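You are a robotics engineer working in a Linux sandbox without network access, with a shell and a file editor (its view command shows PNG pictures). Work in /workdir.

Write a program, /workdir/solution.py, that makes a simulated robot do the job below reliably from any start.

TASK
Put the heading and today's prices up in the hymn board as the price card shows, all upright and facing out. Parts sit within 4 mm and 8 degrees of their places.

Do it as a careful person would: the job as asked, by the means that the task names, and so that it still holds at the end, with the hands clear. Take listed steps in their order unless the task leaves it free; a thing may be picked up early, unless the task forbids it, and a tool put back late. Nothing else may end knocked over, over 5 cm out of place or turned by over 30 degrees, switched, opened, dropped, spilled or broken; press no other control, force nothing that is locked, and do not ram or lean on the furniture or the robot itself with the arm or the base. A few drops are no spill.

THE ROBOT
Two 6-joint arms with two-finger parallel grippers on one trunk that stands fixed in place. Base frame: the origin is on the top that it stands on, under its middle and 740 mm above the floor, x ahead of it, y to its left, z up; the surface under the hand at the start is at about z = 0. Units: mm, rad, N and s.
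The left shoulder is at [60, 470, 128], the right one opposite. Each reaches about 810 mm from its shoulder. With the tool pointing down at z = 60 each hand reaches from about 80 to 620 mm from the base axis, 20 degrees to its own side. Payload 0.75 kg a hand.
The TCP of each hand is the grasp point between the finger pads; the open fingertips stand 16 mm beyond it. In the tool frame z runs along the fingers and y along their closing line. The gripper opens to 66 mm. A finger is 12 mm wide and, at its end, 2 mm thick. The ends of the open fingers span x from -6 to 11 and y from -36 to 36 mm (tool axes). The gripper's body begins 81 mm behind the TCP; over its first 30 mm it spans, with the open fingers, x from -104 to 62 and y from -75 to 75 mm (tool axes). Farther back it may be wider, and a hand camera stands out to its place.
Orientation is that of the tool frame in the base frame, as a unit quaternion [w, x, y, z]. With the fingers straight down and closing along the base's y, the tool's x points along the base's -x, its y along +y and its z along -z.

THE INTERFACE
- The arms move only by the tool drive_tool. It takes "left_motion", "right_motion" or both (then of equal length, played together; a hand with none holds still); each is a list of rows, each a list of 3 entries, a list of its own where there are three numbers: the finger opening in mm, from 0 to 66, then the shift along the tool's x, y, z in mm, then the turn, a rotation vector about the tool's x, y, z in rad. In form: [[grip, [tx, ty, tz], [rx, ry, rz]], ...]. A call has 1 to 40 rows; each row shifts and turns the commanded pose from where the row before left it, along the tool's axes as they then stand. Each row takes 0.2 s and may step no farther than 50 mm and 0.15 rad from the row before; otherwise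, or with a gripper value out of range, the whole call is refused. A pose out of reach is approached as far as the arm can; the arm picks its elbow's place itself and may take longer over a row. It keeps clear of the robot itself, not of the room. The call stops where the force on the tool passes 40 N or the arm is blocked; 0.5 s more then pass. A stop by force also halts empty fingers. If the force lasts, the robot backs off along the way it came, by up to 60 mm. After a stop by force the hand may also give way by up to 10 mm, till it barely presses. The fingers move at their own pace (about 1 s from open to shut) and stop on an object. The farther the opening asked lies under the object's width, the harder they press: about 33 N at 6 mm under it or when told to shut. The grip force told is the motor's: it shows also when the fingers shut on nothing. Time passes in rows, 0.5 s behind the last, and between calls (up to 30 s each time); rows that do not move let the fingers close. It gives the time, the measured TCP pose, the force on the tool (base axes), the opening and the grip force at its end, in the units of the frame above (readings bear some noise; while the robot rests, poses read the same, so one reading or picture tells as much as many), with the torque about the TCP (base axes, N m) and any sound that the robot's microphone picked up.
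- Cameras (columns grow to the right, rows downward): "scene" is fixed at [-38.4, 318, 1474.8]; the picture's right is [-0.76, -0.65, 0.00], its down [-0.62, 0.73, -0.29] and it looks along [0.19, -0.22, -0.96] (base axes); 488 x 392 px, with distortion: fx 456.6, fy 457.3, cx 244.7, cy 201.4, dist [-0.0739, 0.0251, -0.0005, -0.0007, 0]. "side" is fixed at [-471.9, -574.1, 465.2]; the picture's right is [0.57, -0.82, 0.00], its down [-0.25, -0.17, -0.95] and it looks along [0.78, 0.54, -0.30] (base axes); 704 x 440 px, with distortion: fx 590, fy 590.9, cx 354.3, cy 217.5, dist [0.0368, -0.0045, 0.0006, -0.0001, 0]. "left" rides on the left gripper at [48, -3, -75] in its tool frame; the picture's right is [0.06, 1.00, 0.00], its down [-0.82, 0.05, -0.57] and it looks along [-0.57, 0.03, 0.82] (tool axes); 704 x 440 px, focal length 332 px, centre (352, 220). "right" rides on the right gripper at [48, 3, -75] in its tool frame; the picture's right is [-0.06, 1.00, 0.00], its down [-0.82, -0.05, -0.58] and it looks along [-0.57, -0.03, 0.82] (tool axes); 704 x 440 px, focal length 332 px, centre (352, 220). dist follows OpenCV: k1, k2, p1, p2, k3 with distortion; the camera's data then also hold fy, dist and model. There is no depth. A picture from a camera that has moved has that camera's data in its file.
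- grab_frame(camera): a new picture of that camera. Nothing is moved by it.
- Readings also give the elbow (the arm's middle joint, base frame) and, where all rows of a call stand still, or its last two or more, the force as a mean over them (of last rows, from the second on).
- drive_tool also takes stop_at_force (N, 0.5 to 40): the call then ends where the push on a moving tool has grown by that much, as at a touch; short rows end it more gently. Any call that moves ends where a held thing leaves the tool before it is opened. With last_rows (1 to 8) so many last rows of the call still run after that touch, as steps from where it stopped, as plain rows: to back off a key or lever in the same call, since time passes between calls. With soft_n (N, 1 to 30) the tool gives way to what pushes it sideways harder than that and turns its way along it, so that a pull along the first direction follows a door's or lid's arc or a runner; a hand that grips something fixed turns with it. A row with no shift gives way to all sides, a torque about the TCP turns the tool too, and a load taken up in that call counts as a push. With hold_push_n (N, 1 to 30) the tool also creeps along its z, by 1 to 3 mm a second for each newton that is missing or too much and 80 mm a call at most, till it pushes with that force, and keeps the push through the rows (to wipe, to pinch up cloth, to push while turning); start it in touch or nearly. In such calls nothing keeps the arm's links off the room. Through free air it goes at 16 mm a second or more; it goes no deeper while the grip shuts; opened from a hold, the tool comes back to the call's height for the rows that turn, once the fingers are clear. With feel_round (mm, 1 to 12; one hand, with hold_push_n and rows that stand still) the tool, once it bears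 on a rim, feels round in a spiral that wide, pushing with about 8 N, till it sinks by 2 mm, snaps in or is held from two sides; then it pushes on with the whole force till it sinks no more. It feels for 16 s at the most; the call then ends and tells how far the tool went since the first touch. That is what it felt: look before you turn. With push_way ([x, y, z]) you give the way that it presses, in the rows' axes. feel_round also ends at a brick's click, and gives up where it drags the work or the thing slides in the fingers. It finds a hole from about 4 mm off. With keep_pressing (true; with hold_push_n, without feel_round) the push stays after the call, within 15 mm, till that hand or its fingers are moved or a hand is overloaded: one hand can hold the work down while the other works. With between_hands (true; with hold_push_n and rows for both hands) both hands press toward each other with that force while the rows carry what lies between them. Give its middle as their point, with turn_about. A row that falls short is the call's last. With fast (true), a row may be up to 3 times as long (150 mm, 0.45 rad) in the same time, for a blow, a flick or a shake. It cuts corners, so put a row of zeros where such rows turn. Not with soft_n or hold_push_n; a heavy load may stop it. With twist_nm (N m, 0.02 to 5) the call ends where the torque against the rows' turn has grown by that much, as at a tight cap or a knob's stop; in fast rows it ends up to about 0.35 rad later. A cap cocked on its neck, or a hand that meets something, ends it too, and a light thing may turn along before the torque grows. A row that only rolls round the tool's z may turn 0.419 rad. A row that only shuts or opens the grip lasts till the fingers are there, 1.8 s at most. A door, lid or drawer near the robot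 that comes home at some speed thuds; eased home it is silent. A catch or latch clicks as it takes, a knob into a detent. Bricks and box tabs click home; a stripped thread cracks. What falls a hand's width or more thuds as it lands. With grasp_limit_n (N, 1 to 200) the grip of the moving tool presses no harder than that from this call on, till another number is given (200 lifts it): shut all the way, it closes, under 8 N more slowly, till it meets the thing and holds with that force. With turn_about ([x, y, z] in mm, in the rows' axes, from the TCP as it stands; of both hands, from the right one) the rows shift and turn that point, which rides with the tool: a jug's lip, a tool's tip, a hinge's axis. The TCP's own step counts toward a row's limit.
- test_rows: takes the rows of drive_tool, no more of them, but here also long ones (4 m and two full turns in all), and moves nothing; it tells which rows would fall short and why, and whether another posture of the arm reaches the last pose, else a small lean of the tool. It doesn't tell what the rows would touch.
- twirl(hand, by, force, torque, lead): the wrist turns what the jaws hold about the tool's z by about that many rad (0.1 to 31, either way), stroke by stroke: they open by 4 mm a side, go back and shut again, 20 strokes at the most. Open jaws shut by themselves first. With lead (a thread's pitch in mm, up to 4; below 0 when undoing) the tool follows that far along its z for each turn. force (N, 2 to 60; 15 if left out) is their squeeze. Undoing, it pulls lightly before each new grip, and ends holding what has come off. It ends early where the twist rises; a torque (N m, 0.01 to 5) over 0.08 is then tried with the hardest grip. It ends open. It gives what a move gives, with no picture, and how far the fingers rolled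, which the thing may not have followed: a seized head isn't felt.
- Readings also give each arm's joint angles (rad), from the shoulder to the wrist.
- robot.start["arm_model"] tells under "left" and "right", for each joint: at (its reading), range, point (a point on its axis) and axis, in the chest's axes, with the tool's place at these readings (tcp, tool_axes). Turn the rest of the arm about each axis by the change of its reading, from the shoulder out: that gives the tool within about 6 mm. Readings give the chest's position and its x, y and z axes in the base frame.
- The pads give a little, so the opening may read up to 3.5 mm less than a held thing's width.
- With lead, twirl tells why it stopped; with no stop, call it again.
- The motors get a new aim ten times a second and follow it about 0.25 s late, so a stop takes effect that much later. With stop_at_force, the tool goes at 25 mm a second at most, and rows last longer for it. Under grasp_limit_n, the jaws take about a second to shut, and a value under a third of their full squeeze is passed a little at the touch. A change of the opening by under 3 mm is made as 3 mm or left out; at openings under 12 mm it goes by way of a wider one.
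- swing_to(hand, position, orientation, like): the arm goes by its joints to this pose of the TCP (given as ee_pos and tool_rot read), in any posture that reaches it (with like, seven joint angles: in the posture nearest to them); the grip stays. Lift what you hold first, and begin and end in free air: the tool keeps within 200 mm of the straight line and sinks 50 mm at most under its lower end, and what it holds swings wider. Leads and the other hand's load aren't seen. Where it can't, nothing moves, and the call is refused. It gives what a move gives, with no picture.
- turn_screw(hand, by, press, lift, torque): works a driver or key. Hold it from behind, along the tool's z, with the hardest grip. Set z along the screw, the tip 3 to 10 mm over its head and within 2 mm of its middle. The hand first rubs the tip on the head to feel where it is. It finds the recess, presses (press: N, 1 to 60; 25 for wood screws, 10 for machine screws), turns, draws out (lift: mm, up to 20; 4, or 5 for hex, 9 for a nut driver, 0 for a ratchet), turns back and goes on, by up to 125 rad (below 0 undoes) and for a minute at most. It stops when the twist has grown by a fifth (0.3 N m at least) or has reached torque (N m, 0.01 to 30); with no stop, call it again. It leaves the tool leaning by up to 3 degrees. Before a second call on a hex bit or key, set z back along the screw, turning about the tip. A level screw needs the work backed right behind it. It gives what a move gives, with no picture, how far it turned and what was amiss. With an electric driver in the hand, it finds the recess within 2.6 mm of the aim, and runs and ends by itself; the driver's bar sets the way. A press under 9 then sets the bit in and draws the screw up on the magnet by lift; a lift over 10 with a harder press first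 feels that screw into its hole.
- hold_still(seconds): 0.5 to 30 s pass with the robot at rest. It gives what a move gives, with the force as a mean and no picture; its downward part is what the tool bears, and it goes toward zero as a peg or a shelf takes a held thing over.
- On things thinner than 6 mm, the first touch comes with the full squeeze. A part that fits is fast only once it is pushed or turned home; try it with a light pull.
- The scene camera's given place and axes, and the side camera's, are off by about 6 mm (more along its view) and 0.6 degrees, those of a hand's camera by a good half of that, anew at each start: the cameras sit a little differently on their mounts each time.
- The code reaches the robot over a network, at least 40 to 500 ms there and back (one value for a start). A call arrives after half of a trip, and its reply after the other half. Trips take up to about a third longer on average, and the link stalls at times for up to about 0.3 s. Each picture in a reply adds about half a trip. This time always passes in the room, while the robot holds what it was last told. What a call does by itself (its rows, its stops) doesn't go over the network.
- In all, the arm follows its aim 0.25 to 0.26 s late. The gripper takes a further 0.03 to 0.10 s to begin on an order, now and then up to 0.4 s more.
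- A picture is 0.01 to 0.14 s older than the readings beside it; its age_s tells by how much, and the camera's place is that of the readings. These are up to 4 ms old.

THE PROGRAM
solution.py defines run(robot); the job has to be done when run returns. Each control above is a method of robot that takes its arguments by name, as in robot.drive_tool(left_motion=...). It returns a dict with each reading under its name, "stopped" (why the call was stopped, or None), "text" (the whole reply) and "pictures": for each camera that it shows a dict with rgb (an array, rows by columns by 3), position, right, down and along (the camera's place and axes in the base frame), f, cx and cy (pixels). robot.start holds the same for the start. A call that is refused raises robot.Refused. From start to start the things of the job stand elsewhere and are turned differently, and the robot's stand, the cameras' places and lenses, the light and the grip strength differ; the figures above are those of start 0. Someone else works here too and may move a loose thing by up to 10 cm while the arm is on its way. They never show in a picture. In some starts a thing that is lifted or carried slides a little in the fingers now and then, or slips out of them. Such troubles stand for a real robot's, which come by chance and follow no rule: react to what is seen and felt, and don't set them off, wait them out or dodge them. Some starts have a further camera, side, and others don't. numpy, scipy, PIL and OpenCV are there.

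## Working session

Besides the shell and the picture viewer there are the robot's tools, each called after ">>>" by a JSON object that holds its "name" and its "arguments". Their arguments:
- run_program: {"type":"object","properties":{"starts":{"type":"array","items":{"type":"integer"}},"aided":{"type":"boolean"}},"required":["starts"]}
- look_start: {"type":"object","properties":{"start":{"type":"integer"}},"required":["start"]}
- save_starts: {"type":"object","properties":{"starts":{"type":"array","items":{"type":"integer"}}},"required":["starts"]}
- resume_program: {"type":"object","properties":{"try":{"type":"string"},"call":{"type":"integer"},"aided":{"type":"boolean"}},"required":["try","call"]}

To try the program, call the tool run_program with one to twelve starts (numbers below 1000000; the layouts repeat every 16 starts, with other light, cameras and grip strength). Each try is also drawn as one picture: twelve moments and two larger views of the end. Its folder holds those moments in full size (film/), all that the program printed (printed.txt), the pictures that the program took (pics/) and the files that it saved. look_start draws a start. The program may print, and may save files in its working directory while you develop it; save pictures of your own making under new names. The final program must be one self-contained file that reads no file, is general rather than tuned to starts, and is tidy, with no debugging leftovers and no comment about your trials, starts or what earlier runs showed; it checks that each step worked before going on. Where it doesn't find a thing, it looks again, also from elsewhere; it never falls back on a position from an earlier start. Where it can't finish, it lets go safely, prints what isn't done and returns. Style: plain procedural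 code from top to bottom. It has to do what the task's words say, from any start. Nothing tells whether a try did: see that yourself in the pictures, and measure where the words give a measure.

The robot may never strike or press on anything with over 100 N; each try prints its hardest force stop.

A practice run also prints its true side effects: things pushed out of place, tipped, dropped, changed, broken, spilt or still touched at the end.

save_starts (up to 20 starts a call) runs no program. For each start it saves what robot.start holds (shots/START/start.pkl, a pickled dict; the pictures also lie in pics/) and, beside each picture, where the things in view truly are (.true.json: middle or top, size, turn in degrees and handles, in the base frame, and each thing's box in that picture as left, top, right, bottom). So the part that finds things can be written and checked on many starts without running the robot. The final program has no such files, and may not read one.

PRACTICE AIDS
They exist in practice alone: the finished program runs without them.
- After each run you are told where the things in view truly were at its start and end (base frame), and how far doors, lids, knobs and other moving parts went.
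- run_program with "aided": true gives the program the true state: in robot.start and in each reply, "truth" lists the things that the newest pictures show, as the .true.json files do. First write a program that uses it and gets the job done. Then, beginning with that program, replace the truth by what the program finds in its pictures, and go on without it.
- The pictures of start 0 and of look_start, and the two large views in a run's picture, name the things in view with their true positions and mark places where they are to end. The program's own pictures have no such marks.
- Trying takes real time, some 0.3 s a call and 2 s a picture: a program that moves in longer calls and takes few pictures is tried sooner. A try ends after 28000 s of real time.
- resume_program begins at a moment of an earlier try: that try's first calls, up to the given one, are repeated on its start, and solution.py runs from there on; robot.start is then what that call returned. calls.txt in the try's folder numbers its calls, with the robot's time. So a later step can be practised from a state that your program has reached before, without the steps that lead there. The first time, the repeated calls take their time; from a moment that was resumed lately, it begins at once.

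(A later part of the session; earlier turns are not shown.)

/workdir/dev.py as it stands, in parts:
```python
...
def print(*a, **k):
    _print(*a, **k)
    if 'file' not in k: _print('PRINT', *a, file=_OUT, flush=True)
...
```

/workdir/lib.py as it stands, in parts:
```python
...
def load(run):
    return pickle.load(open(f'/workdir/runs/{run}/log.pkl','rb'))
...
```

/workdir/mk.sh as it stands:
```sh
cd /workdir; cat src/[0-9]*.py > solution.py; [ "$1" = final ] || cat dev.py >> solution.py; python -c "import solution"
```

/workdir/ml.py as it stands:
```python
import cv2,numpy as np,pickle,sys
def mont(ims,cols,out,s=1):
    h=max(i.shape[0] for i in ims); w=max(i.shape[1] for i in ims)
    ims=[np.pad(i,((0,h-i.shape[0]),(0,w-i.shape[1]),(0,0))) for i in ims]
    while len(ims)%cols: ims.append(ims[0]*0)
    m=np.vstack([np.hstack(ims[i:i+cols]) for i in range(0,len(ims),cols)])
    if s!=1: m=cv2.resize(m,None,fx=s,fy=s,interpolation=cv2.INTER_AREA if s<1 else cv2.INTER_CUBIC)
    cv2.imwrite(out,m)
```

>>> {"name": "run_program", "arguments": {"starts": [200,201,202,203,204,205,206,207,208,209]}}

```text
start 200: the program ran to its end; ended at 722 s after 421 calls; force stops 0; side effects: none; picture: runs/029_start200/film.png
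truly, at the start (base frame, mm): hymn board middle [309.0, -59.0, 111.0], turned -94.0 degrees; heading board middle [383.0, 269.0, 50.0], turned -89.0 degrees; tea slat middle [333.0, 268.0, 38.0], turned -89.0 degrees; number eight tile middle [333.0, -294.0, 38.0], turned -83.0 degrees; number zero tile middle [281.0, -361.0, 38.0], turned -83.0 degrees; coffee slat middle [183.0, 267.0, 38.0], turned -89.0 degrees; number nine tile middle [229.0, -428.0, 38.0], turned -83.0 degrees; number five tile middle [340.0, -353.0, 38.0], turned -83.0 degrees; doughnut slat middle [283.0, 268.0, 38.0], turned -89.0 degrees; number six tile middle [274.0, -301.0, 38.0], turned -83.0 degrees; number five tile middle [214.0, -308.0, 38.0], turned -83.0 degrees; number three tile middle [221.0, -368.0, 38.0], turned -83.0 degrees; number two tile middle [348.0, -413.0, 38.0], turned -83.0 degrees; number rack middle [281.0, -361.0, 9.0], turned -83.0 degrees; number seven tile middle [288.0, -420.0, 38.0], turned -83.0 degrees; slat rack middle [283.0, 268.0, 9.0], turned -89.0 degrees
truly, at the end (base frame, mm): hymn board middle [309.0, -59.0, 111.0], turned -94.0 degrees; heading board middle [384.0, -63.0, 212.0], turned -94.0 degrees; tea slat middle [339.0, 11.0, 148.0], turned -93.0 degrees; number eight tile middle [332.0, -86.0, 148.0], turned -93.0 degrees; number zero tile middle [330.0, -137.0, 148.0], turned -93.0 degrees; coffee slat middle [289.0, 14.0, 96.0], turned -94.0 degrees; number nine tile middle [283.0, -83.0, 96.0], turned -94.0 degrees; number five tile middle [280.0, -134.0, 96.0], turned -93.0 degrees; doughnut slat middle [239.0, 18.0, 44.0], turned -94.0 degrees; number six tile middle [233.0, -79.0, 44.0], turned -94.0 degrees; number five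 tile middle [230.0, -130.0, 44.0], turned -94.0 degrees; cocoa slat middle [233.0, 267.0, 38.0], turned -89.0 degrees; number three tile middle [219.0, -369.0, 38.0], turned -83.0 degrees; slat rack middle [283.0, 268.0, 9.0], turned -89.0 degrees; number rack middle [278.0, -362.0, 9.0], turned -83.0 degrees; number seven tile middle [286.0, -421.0, 38.0], turned -83.0 degrees
The heading and all prices are up.

start 201: the program ran to its end; ended at 684 s after 426 calls; force stops 0; side effects: none; picture: runs/029_start201/film.png
truly, at the start (base frame, mm): hymn board middle [258.0, 55.0, 111.0], turned -94.0 degrees; heading board middle [402.0, 350.0, 50.0], turned -104.0 degrees; tea slat middle [354.0, 362.0, 38.0], turned -104.0 degrees; number eight tile middle [274.0, -203.0, 38.0], turned -102.0 degrees; number zero tile middle [203.0, -250.0, 38.0], turned -102.0 degrees; coffee slat middle [208.0, 400.0, 38.0], turned -104.0 degrees; number nine tile middle [132.0, -296.0, 38.0], turned -102.0 degrees; number five tile middle [262.0, -262.0, 38.0], turned -102.0 degrees; doughnut slat middle [305.0, 375.0, 38.0], turned -104.0 degrees; number six tile middle [216.0, -191.0, 38.0], turned -102.0 degrees; number five tile middle [157.0, -178.0, 38.0], turned -102.0 degrees; cocoa slat middle [257.0, 387.0, 38.0], turned -104.0 degrees; number two tile middle [249.0, -321.0, 38.0], turned -102.0 degrees; slat rack middle [305.0, 375.0, 9.0], turned -104.0 degrees; number rack middle [203.0, -250.0, 9.0], turned -102.0 degrees; number three tile middle [144.0, -237.0, 38.0], turned -102.0 degrees
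truly, at the end (base frame, mm): hymn board middle [258.0, 55.0, 111.0], turned -94.0 degrees; heading board middle [333.0, 50.0, 212.0], turned -94.0 degrees; tea slat middle [287.0, 125.0, 148.0], turned -94.0 degrees; number eight tile middle [281.0, 29.0, 148.0], turned -93.0 degrees; number zero tile middle [278.0, -22.0, 148.0], turned -94.0 degrees; coffee slat middle [237.0, 129.0, 96.0], turned -94.0 degrees; number nine tile middle [231.0, 31.0, 96.0], turned -93.0 degrees; number five tile middle [178.0, -17.0, 44.0], turned -94.0 degrees; doughnut slat middle [187.0, 131.0, 44.0], turned -94.0 degrees; number six tile middle [181.0, 36.0, 44.0], turned -93.0 degrees; number five tile middle [228.0, -20.0, 96.0], turned -94.0 degrees; number three tile middle [140.0, -238.0, 38.0], turned -102.0 degrees; number seven tile middle [187.0, -309.0, 38.0], turned -102.0 degrees; number rack middle [199.0, -250.0, 9.0], turned -102.0 degrees; number two tile middle [246.0, -321.0, 38.0], turned -102.0 degrees; cocoa slat middle [257.0, 387.0, 38.0], turned -104.0 degrees
The heading and all prices are up.

start 202: the program ran to its end; ended at 633 s after 425 calls; force stops 0; side effects: none; picture: runs/029_start202/film.png
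truly, at the start (base frame, mm): hymn board middle [283.0, -64.0, 111.0], turned -91.0 degrees; heading board middle [308.0, 254.0, 50.0], turned -89.0 degrees; tea slat middle [258.0, 252.0, 38.0], turned -89.0 degrees; number eight tile middle [325.0, -280.0, 38.0], turned -84.0 degrees; number zero tile middle [272.0, -347.0, 38.0], turned -84.0 degrees; coffee slat middle [108.0, 249.0, 38.0], turned -89.0 degrees; number nine tile middle [219.0, -413.0, 38.0], turned -84.0 degrees; number five tile middle [332.0, -340.0, 38.0], turned -84.0 degrees; doughnut slat middle [208.0, 251.0, 38.0], turned -89.0 degrees; number six tile middle [266.0, -287.0, 38.0], turned -84.0 degrees; number five tile middle [206.0, -293.0, 38.0], turned -84.0 degrees; number three tile middle [212.0, -353.0, 38.0], turned -84.0 degrees; number rack middle [272.0, -347.0, 9.0], turned -84.0 degrees; number seven tile middle [278.0, -406.0, 38.0], turned -84.0 degrees; number two tile middle [338.0, -400.0, 38.0], turned -84.0 degrees; price card middle [510.0, -384.0, 133.0], turned -93.0 degrees
truly, at the end (base frame, mm): hymn board middle [283.0, -64.0, 111.0], turned -91.0 degrees; heading board middle [358.0, -66.0, 212.0], turned -91.0 degrees; tea slat middle [309.0, 8.0, 148.0], turned -91.0 degrees; number eight tile middle [308.0, -89.0, 148.0], turned -91.0 degrees; number zero tile middle [307.0, -141.0, 148.0], turned -91.0 degrees; coffee slat middle [260.0, 9.0, 96.0], turned -91.0 degrees; number nine tile middle [258.0, -89.0, 96.0], turned -91.0 degrees; number five tile middle [257.0, -141.0, 96.0], turned -91.0 degrees; doughnut slat middle [209.0, 10.0, 44.0], turned -91.0 degrees; number six tile middle [208.0, -87.0, 44.0], turned -91.0 degrees; number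 five tile middle [207.0, -139.0, 44.0], turned -91.0 degrees; cocoa slat middle [158.0, 250.0, 38.0], turned -89.0 degrees; number three tile middle [213.0, -353.0, 38.0], turned -84.0 degrees; slat rack middle [208.0, 251.0, 9.0], turned -89.0 degrees; number rack middle [272.0, -347.0, 9.0], turned -84.0 degrees; number seven tile middle [279.0, -406.0, 38.0], turned -84.0 degrees
The heading and all prices are up.

start 203: the program ran to its end; ended at 661 s after 424 calls; force stops 0; side effects: none; picture: runs/029_start203/film.png
truly, at the start (base frame, mm): hymn board middle [330.0, 52.0, 111.0], turned -81.0 degrees; heading board middle [411.0, 352.0, 50.0], turned -103.0 degrees; tea slat middle [362.0, 363.0, 38.0], turned -103.0 degrees; number eight tile middle [241.0, -188.0, 38.0], turned -80.0 degrees; number zero tile middle [192.0, -257.0, 38.0], turned -80.0 degrees; coffee slat middle [216.0, 397.0, 38.0], turned -103.0 degrees; number nine tile middle [143.0, -326.0, 38.0], turned -80.0 degrees; number five tile middle [251.0, -247.0, 38.0], turned -80.0 degrees; doughnut slat middle [313.0, 374.0, 38.0], turned -103.0 degrees; number six tile middle [182.0, -198.0, 38.0], turned -80.0 degrees; number five tile middle [123.0, -208.0, 38.0], turned -80.0 degrees; number two tile middle [261.0, -306.0, 38.0], turned -80.0 degrees; number rack middle [192.0, -257.0, 9.0], turned -80.0 degrees; number seven tile middle [202.0, -316.0, 38.0], turned -80.0 degrees; number three tile middle [133.0, -267.0, 38.0], turned -80.0 degrees; cocoa slat middle [264.0, 386.0, 38.0], turned -103.0 degrees
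truly, at the end (base frame, mm): hymn board middle [330.0, 52.0, 111.0], turned -81.0 degrees; heading board middle [403.0, 63.0, 212.0], turned -81.0 degrees; tea slat middle [343.0, 127.0, 148.0], turned -81.0 degrees; number eight tile middle [358.0, 31.0, 148.0], turned -81.0 degrees; number zero tile middle [366.0, -20.0, 148.0], turned -81.0 degrees; coffee slat middle [294.0, 120.0, 96.0], turned -81.0 degrees; number nine tile middle [309.0, 23.0, 96.0], turned -81.0 degrees; number five tile middle [316.0, -28.0, 96.0], turned -81.0 degrees; doughnut slat middle [244.0, 111.0, 44.0], turned -81.0 degrees; number six tile middle [259.0, 16.0, 44.0], turned -81.0 degrees; number five tile middle [267.0, -36.0, 44.0], turned -81.0 degrees; number three tile middle [131.0, -268.0, 38.0], turned -80.0 degrees; number seven tile middle [201.0, -317.0, 38.0], turned -80.0 degrees; number rack middle [190.0, -258.0, 9.0], turned -80.0 degrees; number two tile middle [260.0, -307.0, 38.0], turned -80.0 degrees; cocoa slat middle [264.0, 386.0, 38.0], turned -103.0 degrees
The heading and all prices are up.

start 204: the program ran to its end; ended at 1626 s after 845 calls; force stops 0; side effects: none; picture: runs/029_start204/film.png
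truly, at the start (base frame, mm): hymn board middle [282.0, -44.0, 111.0], turned -84.0 degrees; heading board middle [435.0, 251.0, 50.0], turned -110.0 degrees; tea slat middle [389.0, 268.0, 38.0], turned -110.0 degrees; number eight tile middle [358.0, -295.0, 38.0], turned -73.0 degrees; number zero tile middle [318.0, -370.0, 38.0], turned -73.0 degrees; coffee slat middle [248.0, 320.0, 38.0], turned -110.0 degrees; number nine tile middle [279.0, -445.0, 38.0], turned -73.0 degrees; number five tile middle [376.0, -352.0, 38.0], turned -73.0 degrees; doughnut slat middle [342.0, 286.0, 38.0], turned -110.0 degrees; number six tile middle [301.0, -312.0, 38.0], turned -73.0 degrees; number five tile middle [243.0, -330.0, 38.0], turned -73.0 degrees; number three tile middle [261.0, -387.0, 38.0], turned -73.0 degrees; number two tile middle [393.0, -410.0, 38.0], turned -73.0 degrees; number rack middle [318.0, -370.0, 9.0], turned -73.0 degrees; number seven tile middle [336.0, -427.0, 38.0], turned -73.0 degrees; cocoa slat middle [295.0, 303.0, 38.0], turned -110.0 degrees
truly, at the end (base frame, mm): hymn board middle [282.0, -44.0, 111.0], turned -84.0 degrees; heading board middle [438.0, 249.0, 50.0], turned -111.0 degrees; tea slat middle [299.0, 29.0, 148.0], turned -84.0 degrees; number eight tile middle [310.0, -66.0, 148.0], turned -83.0 degrees; number zero tile middle [315.0, -119.0, 148.0], turned -83.0 degrees; coffee slat middle [249.0, 24.0, 96.0], turned -84.0 degrees; number nine tile middle [260.0, -72.0, 96.0], turned -83.0 degrees; number five tile middle [266.0, -124.0, 96.0], turned -83.0 degrees; doughnut slat middle [199.0, 19.0, 44.0], turned -84.0 degrees; number six tile middle [210.0, -78.0, 44.0], turned -84.0 degrees; number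 five tile middle [216.0, -129.0, 44.0], turned -83.0 degrees; number three tile middle [261.0, -387.0, 38.0], turned -73.0 degrees; cocoa slat middle [297.0, 302.0, 38.0], turned -111.0 degrees; number rack middle [318.0, -370.0, 9.0], turned -73.0 degrees; slat rack middle [344.0, 285.0, 9.0], turned -111.0 degrees
place: the hymn board isn't where it was
place: the hymn board isn't where it was
place: the hymn board isn't where it was
place: the hymn board isn't where it was
place failed again and again
place: the hymn board isn't where it was
place: the hymn board isn't where it was
place: the hymn board isn't where it was
place: the hymn board isn't where it was
place failed again and again
pick: the slat rack isn't where it was
place: the hymn board isn't where it was
place: the hymn board isn't where it was
place: the hymn board isn't where it was
place: the hymn board isn't where it was
place failed again and again
Not done: the heading

start 205: the program ran to its end; ended at 721 s after 441 calls; force stops 0; side effects: none; picture: runs/029_start205/film.png
truly, at the start (base frame, mm): hymn board middle [282.0, 50.0, 111.0], turned -95.0 degrees; heading board middle [433.0, 333.0, 50.0], turned -98.0 degrees; tea slat middle [384.0, 340.0, 38.0], turned -98.0 degrees; number eight tile middle [383.0, -210.0, 38.0], turned -83.0 degrees; number zero tile middle [331.0, -278.0, 38.0], turned -83.0 degrees; coffee slat middle [235.0, 361.0, 38.0], turned -98.0 degrees; number nine tile middle [279.0, -345.0, 38.0], turned -83.0 degrees; number five tile middle [390.0, -270.0, 38.0], turned -83.0 degrees; doughnut slat middle [334.0, 347.0, 38.0], turned -98.0 degrees; number six tile middle [323.0, -218.0, 38.0], turned -83.0 degrees; number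 five tile middle [264.0, -226.0, 38.0], turned -83.0 degrees; cocoa slat middle [285.0, 354.0, 38.0], turned -98.0 degrees; number three tile middle [271.0, -285.0, 38.0], turned -83.0 degrees; slat rack middle [334.0, 347.0, 9.0], turned -98.0 degrees; number rack middle [331.0, -278.0, 9.0], turned -83.0 degrees; number seven tile middle [339.0, -337.0, 38.0], turned -83.0 degrees
truly, at the end (base frame, mm): hymn board middle [282.0, 50.0, 111.0], turned -95.0 degrees; heading board middle [356.0, 43.0, 212.0], turned -95.0 degrees; tea slat middle [313.0, 120.0, 148.0], turned -95.0 degrees; number eight tile middle [304.0, 23.0, 148.0], turned -95.0 degrees; number zero tile middle [300.0, -29.0, 148.0], turned -95.0 degrees; coffee slat middle [263.0, 124.0, 96.0], turned -95.0 degrees; number nine tile middle [255.0, 28.0, 96.0], turned -94.0 degrees; number five tile middle [200.0, -19.0, 44.0], turned -95.0 degrees; doughnut slat middle [213.0, 128.0, 44.0], turned -95.0 degrees; number six tile middle [205.0, 32.0, 44.0], turned -95.0 degrees; number five tile middle [251.0, -24.0, 96.0], turned -95.0 degrees; number three tile middle [274.0, -285.0, 38.0], turned -83.0 degrees; cocoa slat middle [284.0, 354.0, 38.0], turned -98.0 degrees; number seven tile middle [341.0, -337.0, 38.0], turned -83.0 degrees; number rack middle [333.0, -278.0, 9.0], turned -83.0 degrees; slat rack middle [334.0, 347.0, 9.0], turned -98.0 degrees
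The heading and all prices are up.

start 206: the program ran to its end; ended at 695 s after 464 calls; force stops 0; side effects: none; picture: runs/029_start206/film.png
truly, at the start (base frame, mm): hymn board middle [249.0, -3.0, 111.0], turned -92.0 degrees; heading board middle [373.0, 338.0, 50.0], turned -72.0 degrees; tea slat middle [325.0, 323.0, 38.0], turned -72.0 degrees; number eight tile middle [261.0, -229.0, 38.0], turned -56.0 degrees; number zero tile middle [245.0, -312.0, 38.0], turned -56.0 degrees; coffee slat middle [182.0, 277.0, 38.0], turned -72.0 degrees; number nine tile middle [228.0, -395.0, 38.0], turned -56.0 degrees; number five tile middle [294.0, -279.0, 38.0], turned -56.0 degrees; doughnut slat middle [278.0, 308.0, 38.0], turned -72.0 degrees; number six tile middle [211.0, -262.0, 38.0], turned -56.0 degrees; number five tile middle [161.0, -295.0, 38.0], turned -56.0 degrees; number two tile middle [328.0, -328.0, 38.0], turned -56.0 degrees; number seven tile middle [278.0, -362.0, 38.0], turned -56.0 degrees; number rack middle [245.0, -312.0, 9.0], turned -56.0 degrees; number three tile middle [195.0, -345.0, 38.0], turned -56.0 degrees; cocoa slat middle [230.0, 293.0, 38.0], turned -72.0 degrees
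truly, at the end (base frame, mm): hymn board middle [168.0, -9.0, 111.0], turned -93.0 degrees; heading board middle [243.0, -14.0, 212.0], turned -93.0 degrees; tea slat middle [197.0, 61.0, 148.0], turned -93.0 degrees; number eight tile middle [191.0, -36.0, 148.0], turned -93.0 degrees; number zero tile middle [188.0, -88.0, 148.0], turned -93.0 degrees; coffee slat middle [147.0, 65.0, 96.0], turned -93.0 degrees; number nine tile middle [141.0, -33.0, 96.0], turned -94.0 degrees; number five tile middle [88.0, -81.0, 44.0], turned -93.0 degrees; doughnut slat middle [97.0, 67.0, 44.0], turned -93.0 degrees; number six tile middle [91.0, -29.0, 44.0], turned -94.0 degrees; number five tile middle [139.0, -85.0, 96.0], turned -93.0 degrees; number three tile middle [193.0, -348.0, 38.0], turned -56.0 degrees; cocoa slat middle [229.0, 292.0, 38.0], turned -72.0 degrees; number rack middle [242.0, -314.0, 9.0], turned -56.0 degrees; number seven tile middle [276.0, -363.0, 38.0], turned -56.0 degrees; slat rack middle [277.0, 308.0, 9.0], turned -72.0 degrees
learn_arm: the board has been moved
The heading and all prices are up.

start 207: the program ran to its end; ended at 708 s after 468 calls; force stops 0; side effects: none; picture: runs/029_start207/film.png
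truly, at the start (base frame, mm): hymn board middle [297.0, 59.0, 111.0], turned -85.0 degrees; heading board middle [451.0, 396.0, 50.0], turned -81.0 degrees; tea slat middle [401.0, 388.0, 38.0], turned -81.0 degrees; number eight tile middle [387.0, -207.0, 38.0], turned -82.0 degrees; number zero tile middle [336.0, -275.0, 38.0], turned -82.0 degrees; coffee slat middle [253.0, 364.0, 38.0], turned -81.0 degrees; number nine tile middle [284.0, -342.0, 38.0], turned -82.0 degrees; number five tile middle [395.0, -267.0, 38.0], turned -82.0 degrees; doughnut slat middle [352.0, 380.0, 38.0], turned -81.0 degrees; number six tile middle [328.0, -215.0, 38.0], turned -82.0 degrees; number five tile middle [268.0, -224.0, 38.0], turned -82.0 degrees; number three tile middle [276.0, -283.0, 38.0], turned -82.0 degrees; number rack middle [336.0, -275.0, 9.0], turned -82.0 degrees; number seven tile middle [344.0, -334.0, 38.0], turned -82.0 degrees; number two tile middle [403.0, -326.0, 38.0], turned -82.0 degrees; cocoa slat middle [303.0, 372.0, 38.0], turned -81.0 degrees
truly, at the end (base frame, mm): hymn board middle [382.0, 47.0, 111.0], turned -85.0 degrees; heading board middle [456.0, 54.0, 212.0], turned -85.0 degrees; tea slat middle [400.0, 121.0, 148.0], turned -84.0 degrees; number eight tile middle [409.0, 24.0, 148.0], turned -85.0 degrees; number zero tile middle [413.0, -27.0, 148.0], turned -84.0 degrees; coffee slat middle [350.0, 116.0, 96.0], turned -84.0 degrees; number nine tile middle [359.0, 19.0, 96.0], turned -85.0 degrees; number five tile middle [364.0, -32.0, 96.0], turned -85.0 degrees; doughnut slat middle [300.0, 111.0, 44.0], turned -85.0 degrees; number six tile middle [309.0, 15.0, 44.0], turned -85.0 degrees; number five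 tile middle [314.0, -36.0, 44.0], turned -85.0 degrees; number three tile middle [275.0, -284.0, 38.0], turned -82.0 degrees; cocoa slat middle [303.0, 372.0, 38.0], turned -81.0 degrees; number seven tile middle [343.0, -335.0, 38.0], turned -82.0 degrees; number rack middle [335.0, -276.0, 9.0], turned -82.0 degrees
learn_arm: the board has been moved
The heading and all prices are up.

start 208: the program ran to its end; ended at 663 s after 433 calls; force stops 0; side effects: none; picture: runs/029_start208/film.png
truly, at the start (base frame, mm): hymn board middle [247.0, 48.0, 111.0], turned -90.0 degrees; heading board middle [422.0, 335.0, 50.0], turned -116.0 degrees; tea slat middle [377.0, 358.0, 38.0], turned -116.0 degrees; number eight tile middle [297.0, -199.0, 38.0], turned -75.0 degrees; number zero tile middle [254.0, -272.0, 38.0], turned -75.0 degrees; coffee slat middle [243.0, 424.0, 38.0], turned -116.0 degrees; number nine tile middle [211.0, -345.0, 38.0], turned -75.0 degrees; number five tile middle [312.0, -257.0, 38.0], turned -75.0 degrees; doughnut slat middle [332.0, 380.0, 38.0], turned -116.0 degrees; number six tile middle [239.0, -214.0, 38.0], turned -75.0 degrees; number five tile middle [181.0, -229.0, 38.0], turned -75.0 degrees; number two tile middle [327.0, -315.0, 38.0], turned -75.0 degrees; number seven tile middle [269.0, -330.0, 38.0], turned -75.0 degrees; number three tile middle [196.0, -287.0, 38.0], turned -75.0 degrees; number rack middle [254.0, -272.0, 9.0], turned -75.0 degrees; price card middle [546.0, -310.0, 133.0], turned -108.0 degrees
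truly, at the end (base frame, mm): hymn board middle [247.0, 48.0, 111.0], turned -90.0 degrees; heading board middle [321.0, 48.0, 212.0], turned -90.0 degrees; tea slat middle [272.0, 120.0, 148.0], turned -90.0 degrees; number eight tile middle [271.0, 22.0, 148.0], turned -89.0 degrees; number zero tile middle [272.0, -29.0, 148.0], turned -90.0 degrees; coffee slat middle [221.0, 120.0, 96.0], turned -90.0 degrees; number nine tile middle [222.0, 22.0, 96.0], turned -90.0 degrees; number five tile middle [172.0, -30.0, 44.0], turned -89.0 degrees; doughnut slat middle [172.0, 119.0, 44.0], turned -90.0 degrees; number six tile middle [171.0, 23.0, 44.0], turned -90.0 degrees; number five tile middle [221.0, -29.0, 96.0], turned -90.0 degrees; number three tile middle [194.0, -289.0, 38.0], turned -75.0 degrees; number seven tile middle [267.0, -331.0, 38.0], turned -75.0 degrees; number rack middle [252.0, -273.0, 9.0], turned -75.0 degrees; number two tile middle [325.0, -316.0, 38.0], turned -75.0 degrees; cocoa slat middle [287.0, 402.0, 38.0], turned -116.0 degrees
The heading and all prices are up.

start 209: the program ran to its end; ended at 767 s after 414 calls; force stops 0; side effects: none; picture: runs/029_start209/film.png
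truly, at the start (base frame, mm): hymn board middle [253.0, -49.0, 111.0], turned -94.0 degrees; heading board middle [378.0, 243.0, 50.0], turned -89.0 degrees; tea slat middle [328.0, 242.0, 38.0], turned -89.0 degrees; number eight tile middle [363.0, -295.0, 38.0], turned -91.0 degrees; number zero tile middle [302.0, -354.0, 38.0], turned -91.0 degrees; coffee slat middle [178.0, 239.0, 38.0], turned -89.0 degrees; number nine tile middle [242.0, -413.0, 38.0], turned -91.0 degrees; number five tile middle [362.0, -355.0, 38.0], turned -91.0 degrees; doughnut slat middle [278.0, 241.0, 38.0], turned -89.0 degrees; number six tile middle [303.0, -294.0, 38.0], turned -91.0 degrees; number five tile middle [243.0, -293.0, 38.0], turned -91.0 degrees; number three tile middle [242.0, -353.0, 38.0], turned -91.0 degrees; number seven tile middle [302.0, -414.0, 38.0], turned -91.0 degrees; number two tile middle [362.0, -415.0, 38.0], turned -91.0 degrees; number rack middle [302.0, -354.0, 9.0], turned -91.0 degrees; price card middle [605.0, -451.0, 133.0], turned -93.0 degrees
truly, at the end (base frame, mm): hymn board middle [253.0, -49.0, 111.0], turned -94.0 degrees; heading board middle [327.0, -53.0, 212.0], turned -94.0 degrees; tea slat middle [282.0, 22.0, 148.0], turned -94.0 degrees; number eight tile middle [276.0, -75.0, 148.0], turned -94.0 degrees; number zero tile middle [272.0, -127.0, 148.0], turned -94.0 degrees; coffee slat middle [232.0, 25.0, 96.0], turned -94.0 degrees; number nine tile middle [226.0, -71.0, 96.0], turned -94.0 degrees; number five tile middle [222.0, -123.0, 96.0], turned -94.0 degrees; doughnut slat middle [182.0, 28.0, 44.0], turned -94.0 degrees; number six tile middle [176.0, -69.0, 44.0], turned -94.0 degrees; number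 five tile middle [173.0, -120.0, 44.0], turned -94.0 degrees; cocoa slat middle [228.0, 240.0, 38.0], turned -89.0 degrees; number three tile middle [239.0, -354.0, 38.0], turned -91.0 degrees; slat rack middle [278.0, 241.0, 9.0], turned -89.0 degrees; number rack middle [299.0, -355.0, 9.0], turned -91.0 degrees; number seven tile middle [299.0, -415.0, 38.0], turned -91.0 degrees
The heading and all prices are up.
```

```bash
cd /workdir && cp solution.py final_v5.py && sh mk.sh
```

```text
(no output)
```

>>> {"name": "run_program", "arguments": {"starts": [204], "aided": true}}

```text
start 204: the program ran to its end; ended at 802 s after 453 calls; force stops 0; side effects: none; picture: runs/030_start204/film.png
truly, at the start (base frame, mm): hymn board middle [282.0, -44.0, 111.0], turned -84.0 degrees; heading board middle [435.0, 251.0, 50.0], turned -110.0 degrees; tea slat middle [389.0, 268.0, 38.0], turned -110.0 degrees; number eight tile middle [358.0, -295.0, 38.0], turned -73.0 degrees; number zero tile middle [318.0, -370.0, 38.0], turned -73.0 degrees; coffee slat middle [248.0, 320.0, 38.0], turned -110.0 degrees; number nine tile middle [279.0, -445.0, 38.0], turned -73.0 degrees; number five tile middle [376.0, -352.0, 38.0], turned -73.0 degrees; doughnut slat middle [342.0, 286.0, 38.0], turned -110.0 degrees; number six tile middle [301.0, -312.0, 38.0], turned -73.0 degrees; number five tile middle [243.0, -330.0, 38.0], turned -73.0 degrees; number three tile middle [261.0, -387.0, 38.0], turned -73.0 degrees; number two tile middle [393.0, -410.0, 38.0], turned -73.0 degrees; number rack middle [318.0, -370.0, 9.0], turned -73.0 degrees; number seven tile middle [336.0, -427.0, 38.0], turned -73.0 degrees; cocoa slat middle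 [295.0, 303.0, 38.0], turned -110.0 degrees
truly, at the end (base frame, mm): hymn board middle [282.0, -44.0, 111.0], turned -84.0 degrees; heading board middle [356.0, -36.0, 212.0], turned -84.0 degrees; tea slat middle [299.0, 30.0, 148.0], turned -84.0 degrees; number eight tile middle [309.0, -66.0, 148.0], turned -84.0 degrees; number zero tile middle [316.0, -118.0, 148.0], turned -83.0 degrees; coffee slat middle [249.0, 24.0, 96.0], turned -84.0 degrees; number nine tile middle [260.0, -71.0, 96.0], turned -83.0 degrees; number five tile middle [216.0, -129.0, 44.0], turned -84.0 degrees; doughnut slat middle [199.0, 19.0, 44.0], turned -83.0 degrees; number six tile middle [210.0, -78.0, 44.0], turned -84.0 degrees; number five tile middle [266.0, -123.0, 96.0], turned -83.0 degrees; number three tile middle [261.0, -388.0, 38.0], turned -73.0 degrees; cocoa slat middle [295.0, 303.0, 38.0], turned -110.0 degrees; number rack middle [318.0, -370.0, 9.0], turned -73.0 degrees; slat rack middle [342.0, 286.0, 9.0], turned -110.0 degrees
place: the hymn board isn't where it was
The heading and all prices are up.
```

```bash
cd /workdir && python rep2.py 030 30; ls runs/029_start204/pics | tail -50 | tr '\n' ' '
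```

```text
## 030_start204 10 slides ['-0,-4,-1°', '0,-11,0°'] Cv 1.1 Cz -7..-5 F12
    p10 track#120 left hymn board 0 False share 0.00 n 0 sur 0.0 at [ -0.7  64.7 293.7] jump [0. 0. 0.] [0. 
    p10 track#121 left hymn board 20 False share 0.00 n 0 sur 0.0 at [ -0.7  64.7 293.7] jump [0. 0. 0.] [0.
    p10 PRINT place: the hymn board isn't where it was
807_right.json 807_right.png 810_left.json 810_left.png 811_scene.json 811_scene.png 812_scene.json 812_scene.png 818_scene.json 818_scene.png 819_scene.json 819_scene.png 822_left.json 822_left.png 823_scene.json 823_scene.png 826_right.json 826_right.png 827_scene.json 827_scene.png 830_right.json 830_right.png 833_left.json 833_left.png 834_scene.json 834_scene.png 837_left.json 837_left.png 838_scene.json 838_scene.png 841_left.json 841_left.png 855_scene.json 855_scene.png 862_scene.json 862_scene.png 865_left.json 865_left.png 866_scene.json 866_scene.png 869_left.json 869_left.png 872_left.json 872_left.png 875_left.json 875_left.png 876_scene.json 876_scene.png 879_left.json 879_left.png 
```

```bash
cd /workdir && python - <<'E'
from lib import *
L=load('030_start204')
ims=[]
for k,l in enumerate(L):
    if k>=118 and l['thing']>=0:
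        im=cv2.imdecode(l['png'],1)[:,:,::-1].copy(); cv2.putText(im,'%d %s'%(k,l['ok']),(5,430),0,.7,(255,255,255),2); ims.append(im)
ims+=[cv2.imread('runs/029_start204/pics/%s_left.png'%n) for n in (810,833)]
print(len(ims)); mont(ims[:3]+ims[-5:],4,'v/m.png',.65)
E
sed -n '/PLATE heading/,$p' runs/030_start204/dev.txt | grep -v drive | cut -c1-170 | head -50
```

```text
14
== PLATE heading [  0. 100.] -> [  0.  75. 168.] tilt 45 depth 40 call 388
    swing left moved [-0.3  0.1 -0.8] mrad [-3.4  2.3 -0.  -4.1 -5.4  2.4] way [-1  1  1 -1 -1 -1]
  track#117 left slat rack 0 True share 0.96 n 119 sur 2.0 at [ -2.3 102.3 140.3] jump [-0.   1.3 -2. ] [ 0.3  0.1 -0.3]
   SETTLE None 5 0.94
  track#118 left slat rack 0 True share 0.93 n 107 sur 1.0 at [ -0.2 101.   54.8] jump [-0.1  0.1  1. ] [ 0.1  0.1 -0.1]
    swing right moved [ 0.  -0.1 -0.1] mrad [ 3.5 -5.4 -2.   6.9  2.   1.6] way [-1 -1  1  1 -1 -1]
  track#119 right hymn board 0 True share 0.99 n 397 sur 0.8 at [ 81.1 -93.4 336.4] jump [-0.1  0.1 -0.7] [-0.1 -0.  -0.1]
    swing left moved [ 0.7 -0.8 -4.1] mrad [ 3.1 -7.  -0.1 -3.3  4.4 -1.2] way [ 1  1 -1 -1 -1  1]
  track#120 left hymn board 0 False share 0.00 n 0 sur 0.0 at [ -0.7  64.7 293.7] jump [0. 0. 0.] [0. 0. 0.]
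    HELD heading board true-est [-1.3 -0.1  0.8] yaw 0 tilt 0
  track#121 left hymn board 20 False share 0.00 n 0 sur 0.0 at [ -0.7  64.7 293.7] jump [0. 0. 0.] [0. 0. 0.]
    HELD heading board true-est [-1.3 -0.1  0.8] yaw 0 tilt 0
PRINT place: the hymn board isn't where it was
    swing right moved [-1.  -2.1 -1.4] mrad [ 0.6 -4.1  0.2  5.1  4.2 -0.9] way [ 1 -1  1  1  1 -1]
    swing left moved [ 0.1  0.2 -0.2] mrad [ 7.7 -3.9  0.3 -5.3  3.6  5.9] way [ 1 -1  1 -1  1  1]
    swing left moved [ 0.  -0.1  0.1] mrad [-3.8 -0.  -1.2 10.   5.5 -2.2] way [-1  1 -1 -1 -1  1]
  track#122 left hymn board 60 True share 0.99 n 396 sur 0.3 at [ -69.3 -108.8  251.3] jump [-1.   0.3  0.7] [-0.2 -0.1  0.5]
    HELD heading board true-est [ 1.4 -0.7  0.8] yaw 1 tilt 18
    swing right moved [0.1 0.1 0.1] mrad [-1.  -3.4 -0.2  3.2 -8.1 -3. ] way [-1  1 -1  1 -1 -1]
  track#123 right hymn board 60 True share 0.99 n 886 sur 0.4 at [ 97.8   3.  272.2] jump [ 0.6 -0.7 -1.3] [-0.1 -0.3  0.1]
    swing right moved [-0.1  0.  -0.1] mrad [-2.1 -6.   1.2 10.  -0.5 -5.7] way [ 1 -1  1 -1 -1  1]
  track#124 right hymn board 0 True share 0.94 n 382 sur 0.7 at [  97.5 -124.7  352.8] jump [0.1 0.2 0.3] [0.  0.4 0.1]
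    swing left moved [ 0.2 -0.2 -0.9] mrad [-5.2 -7.4  2.1  1.2  9.4 -0.6] way [-1  1  1  1 -1 -1]
  track#125 left hymn board 0 True share 0.98 n 46 sur 0.1 at [ -3.1  67.8 292.6] jump [ 0.1 -0.  -0.2] [-0.  0. -0.]
    HELD heading board true-est [ 0.4 -1.1 -1. ] yaw -0 tilt 1
  track#126 right hymn board 0 True share 0.99 n 458 sur 0.4 at [  97.9 -125.   352.1] jump [-0.1 -0.  -0.1] [ 0. -0.  0.]
  plate#127 True share 1.00 n 167 [ 0.5 -1.4] 0.5 heading board true-est [-0.2 -1.1  0.4] tilt 1/0.7
  track#128 left hymn board 0 True share 0.94 n 50 sur 0.5 at [  0.   73.3 253.9] jump [ 0.5 -0.4 -0.2] [-0.1  0.1 -0.1]
    HELD heading board true-est [-0.3 -1.   1. ] yaw 0 tilt 4
   SETTLE heading 4 0.38
   NOTE corner [ 5.8  0.4 -5.9] [5.3 0.  6.8] F [1.1 1.9 3.4]
   NOTE end [-0.2  0.  -6.4] [-0.8  0.4  7.5] F [10.2  3.3 -0.5]
   NOTE upright [-0.8  0.4 -6.8] [-0.8  0.6 -6.2] F [-3.1 -1.4 -1.8]
   NOTE down [  0.4   1.  -14.5] [  0.4   0.6 -13.8] F [-2.1  0.9  6.2]
   NOTE relax [ -0.5   0.9 -14.5] [ -0.5  -0.1 -14.9] F [-8.2 -3.6 -2.8]
  track#129 right hymn board 0 True share 0.97 n 251 sur 0.6 at [  98.4 -125.3  352.2] jump [-0.1  0.   0.3] [-0.   0.1  0. ]
  plate#130 True share 0.99 n 153 [-0.5  0.4] -0.6 heading board true-est [-0.2 -0.8  1. ] tilt 0/0.5
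  track#131 right hymn board 0 True share 0.97 n 259 sur 0.5 at [  98.6 -125.3  352.3] jump [ 0.1  0.1 -0. ] [ 0. -0. -0.]
  plate#132 True share 1.00 n 222 [-0.6 -0.2] 0.2 heading board true-est [ 0.4 -0.6  0.2] tilt 0/0.2
    swing left moved [0.2 0.8 0.1] mrad [-0.8  3.6 -0.2  3.   4.6  0.9] way [ 1 -1  1 -1  1  1]
    swing right moved [-0.3 -0.1 -0.1] mrad [-2.6 -9.3  5.5  1.3  0.3 -5.1] way [ 1 -1  1  1  1 -1]
PRINT The heading and all prices are up.
cpu 78.698969991
```

View /workdir/v/m.png

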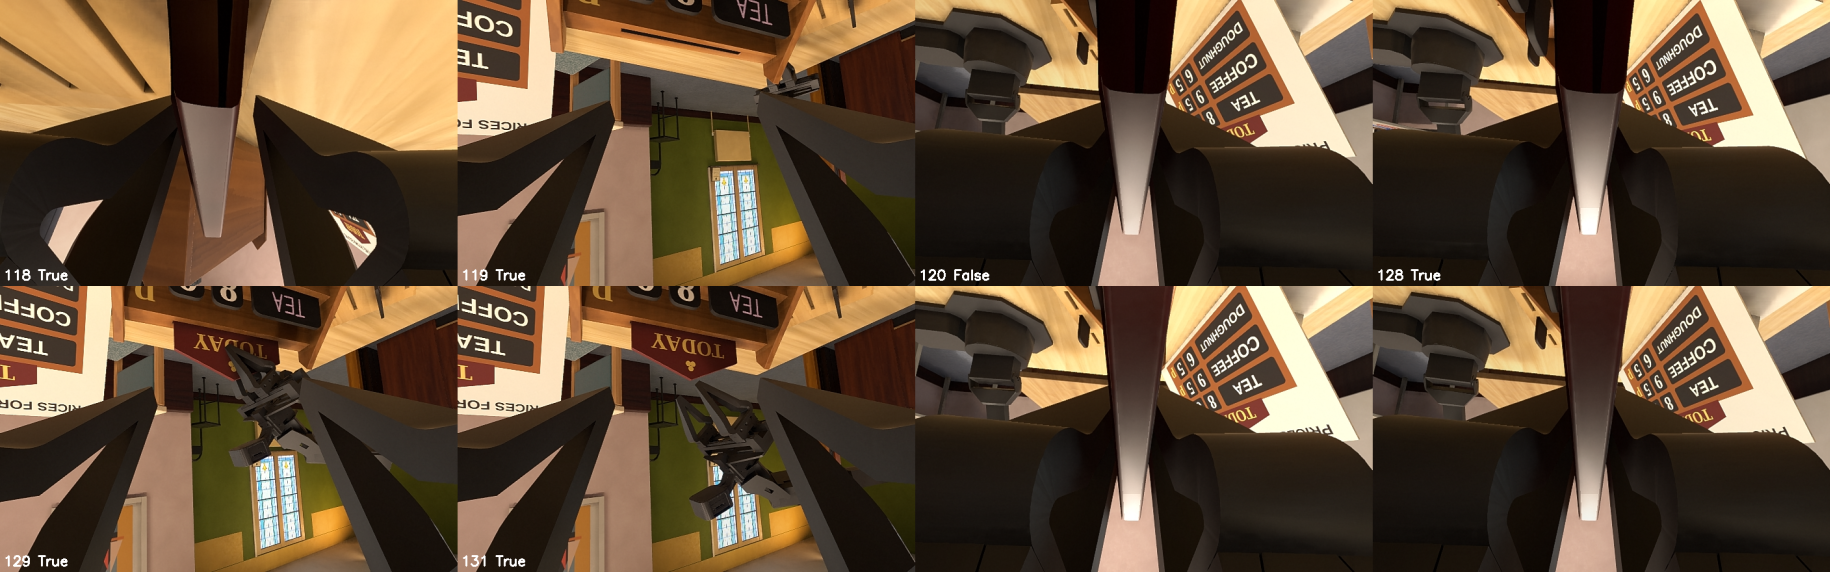

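```bash
cd /workdir && python - <<'E'
import glob,re,collections,numpy as np
R=collections.defaultdict(list)
for f in sorted(glob.glob('runs/02[5-8]*/dev.txt')+glob.glob('runs/030*/dev.txt')):
    cur=None; L=open(f).read().split('\n')
    for i,l in enumerate(L):
        m=re.match(r'== PLATE (\w+).*-> \[(.*?)\] tilt (\d+) depth (\d+)',l)
        if m: cur=(m[1],int(m[3])); n=0; hand='right' if m[1]=='tile' else 'left'
        m=re.match(r'\s*track#\d+ (\w+) hymn board 0 (\w+) share (\S+) n (\d+)',l)
        if m and cur and m[1]==hand and 'HELD' in L[i+1]:
            R[cur].append(int(m[4]))
for k in sorted(R): v=np.array(R[k]); print(k,len(v),'min',v.min(),'p10',np.percentile(v,10),'med',np.median(v))
E
```

```text
('heading', 5) 2 min 269 p10 279.0 med 319.0
('heading', 15) 2 min 272 p10 278.1 med 302.5
('heading', 25) 8 min 175 p10 191.8 med 264.5
('heading', 30) 2 min 212 p10 216.5 med 234.5
('heading', 35) 2 min 173 p10 177.2 med 194.0
('heading', 45) 7 min 0 p10 27.600000000000005 med 136.0
('slat', 5) 62 min 73 p10 93.2 med 142.0
('slat', 10) 4 min 126 p10 129.3 med 142.5
('slat', 15) 4 min 148 p10 160.0 med 203.0
('slat', 20) 2 min 258 p10 258.9 med 262.5
('slat', 25) 2 min 151 p10 151.5 med 153.5
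('tile', 5) 98 min 99 p10 121.4 med 180.0
('tile', 10) 22 min 90 p10 107.4 med 200.0
('tile', 15) 12 min 90 p10 122.9 med 270.5
('tile', 20) 16 min 169 p10 180.5 med 305.0
('tile', 25) 4 min 301 p10 302.2 med 319.5
('tile', 30) 6 min 294 p10 296.0 med 329.0
('tile', 35) 2 min 351 p10 353.0 med 361.0
```

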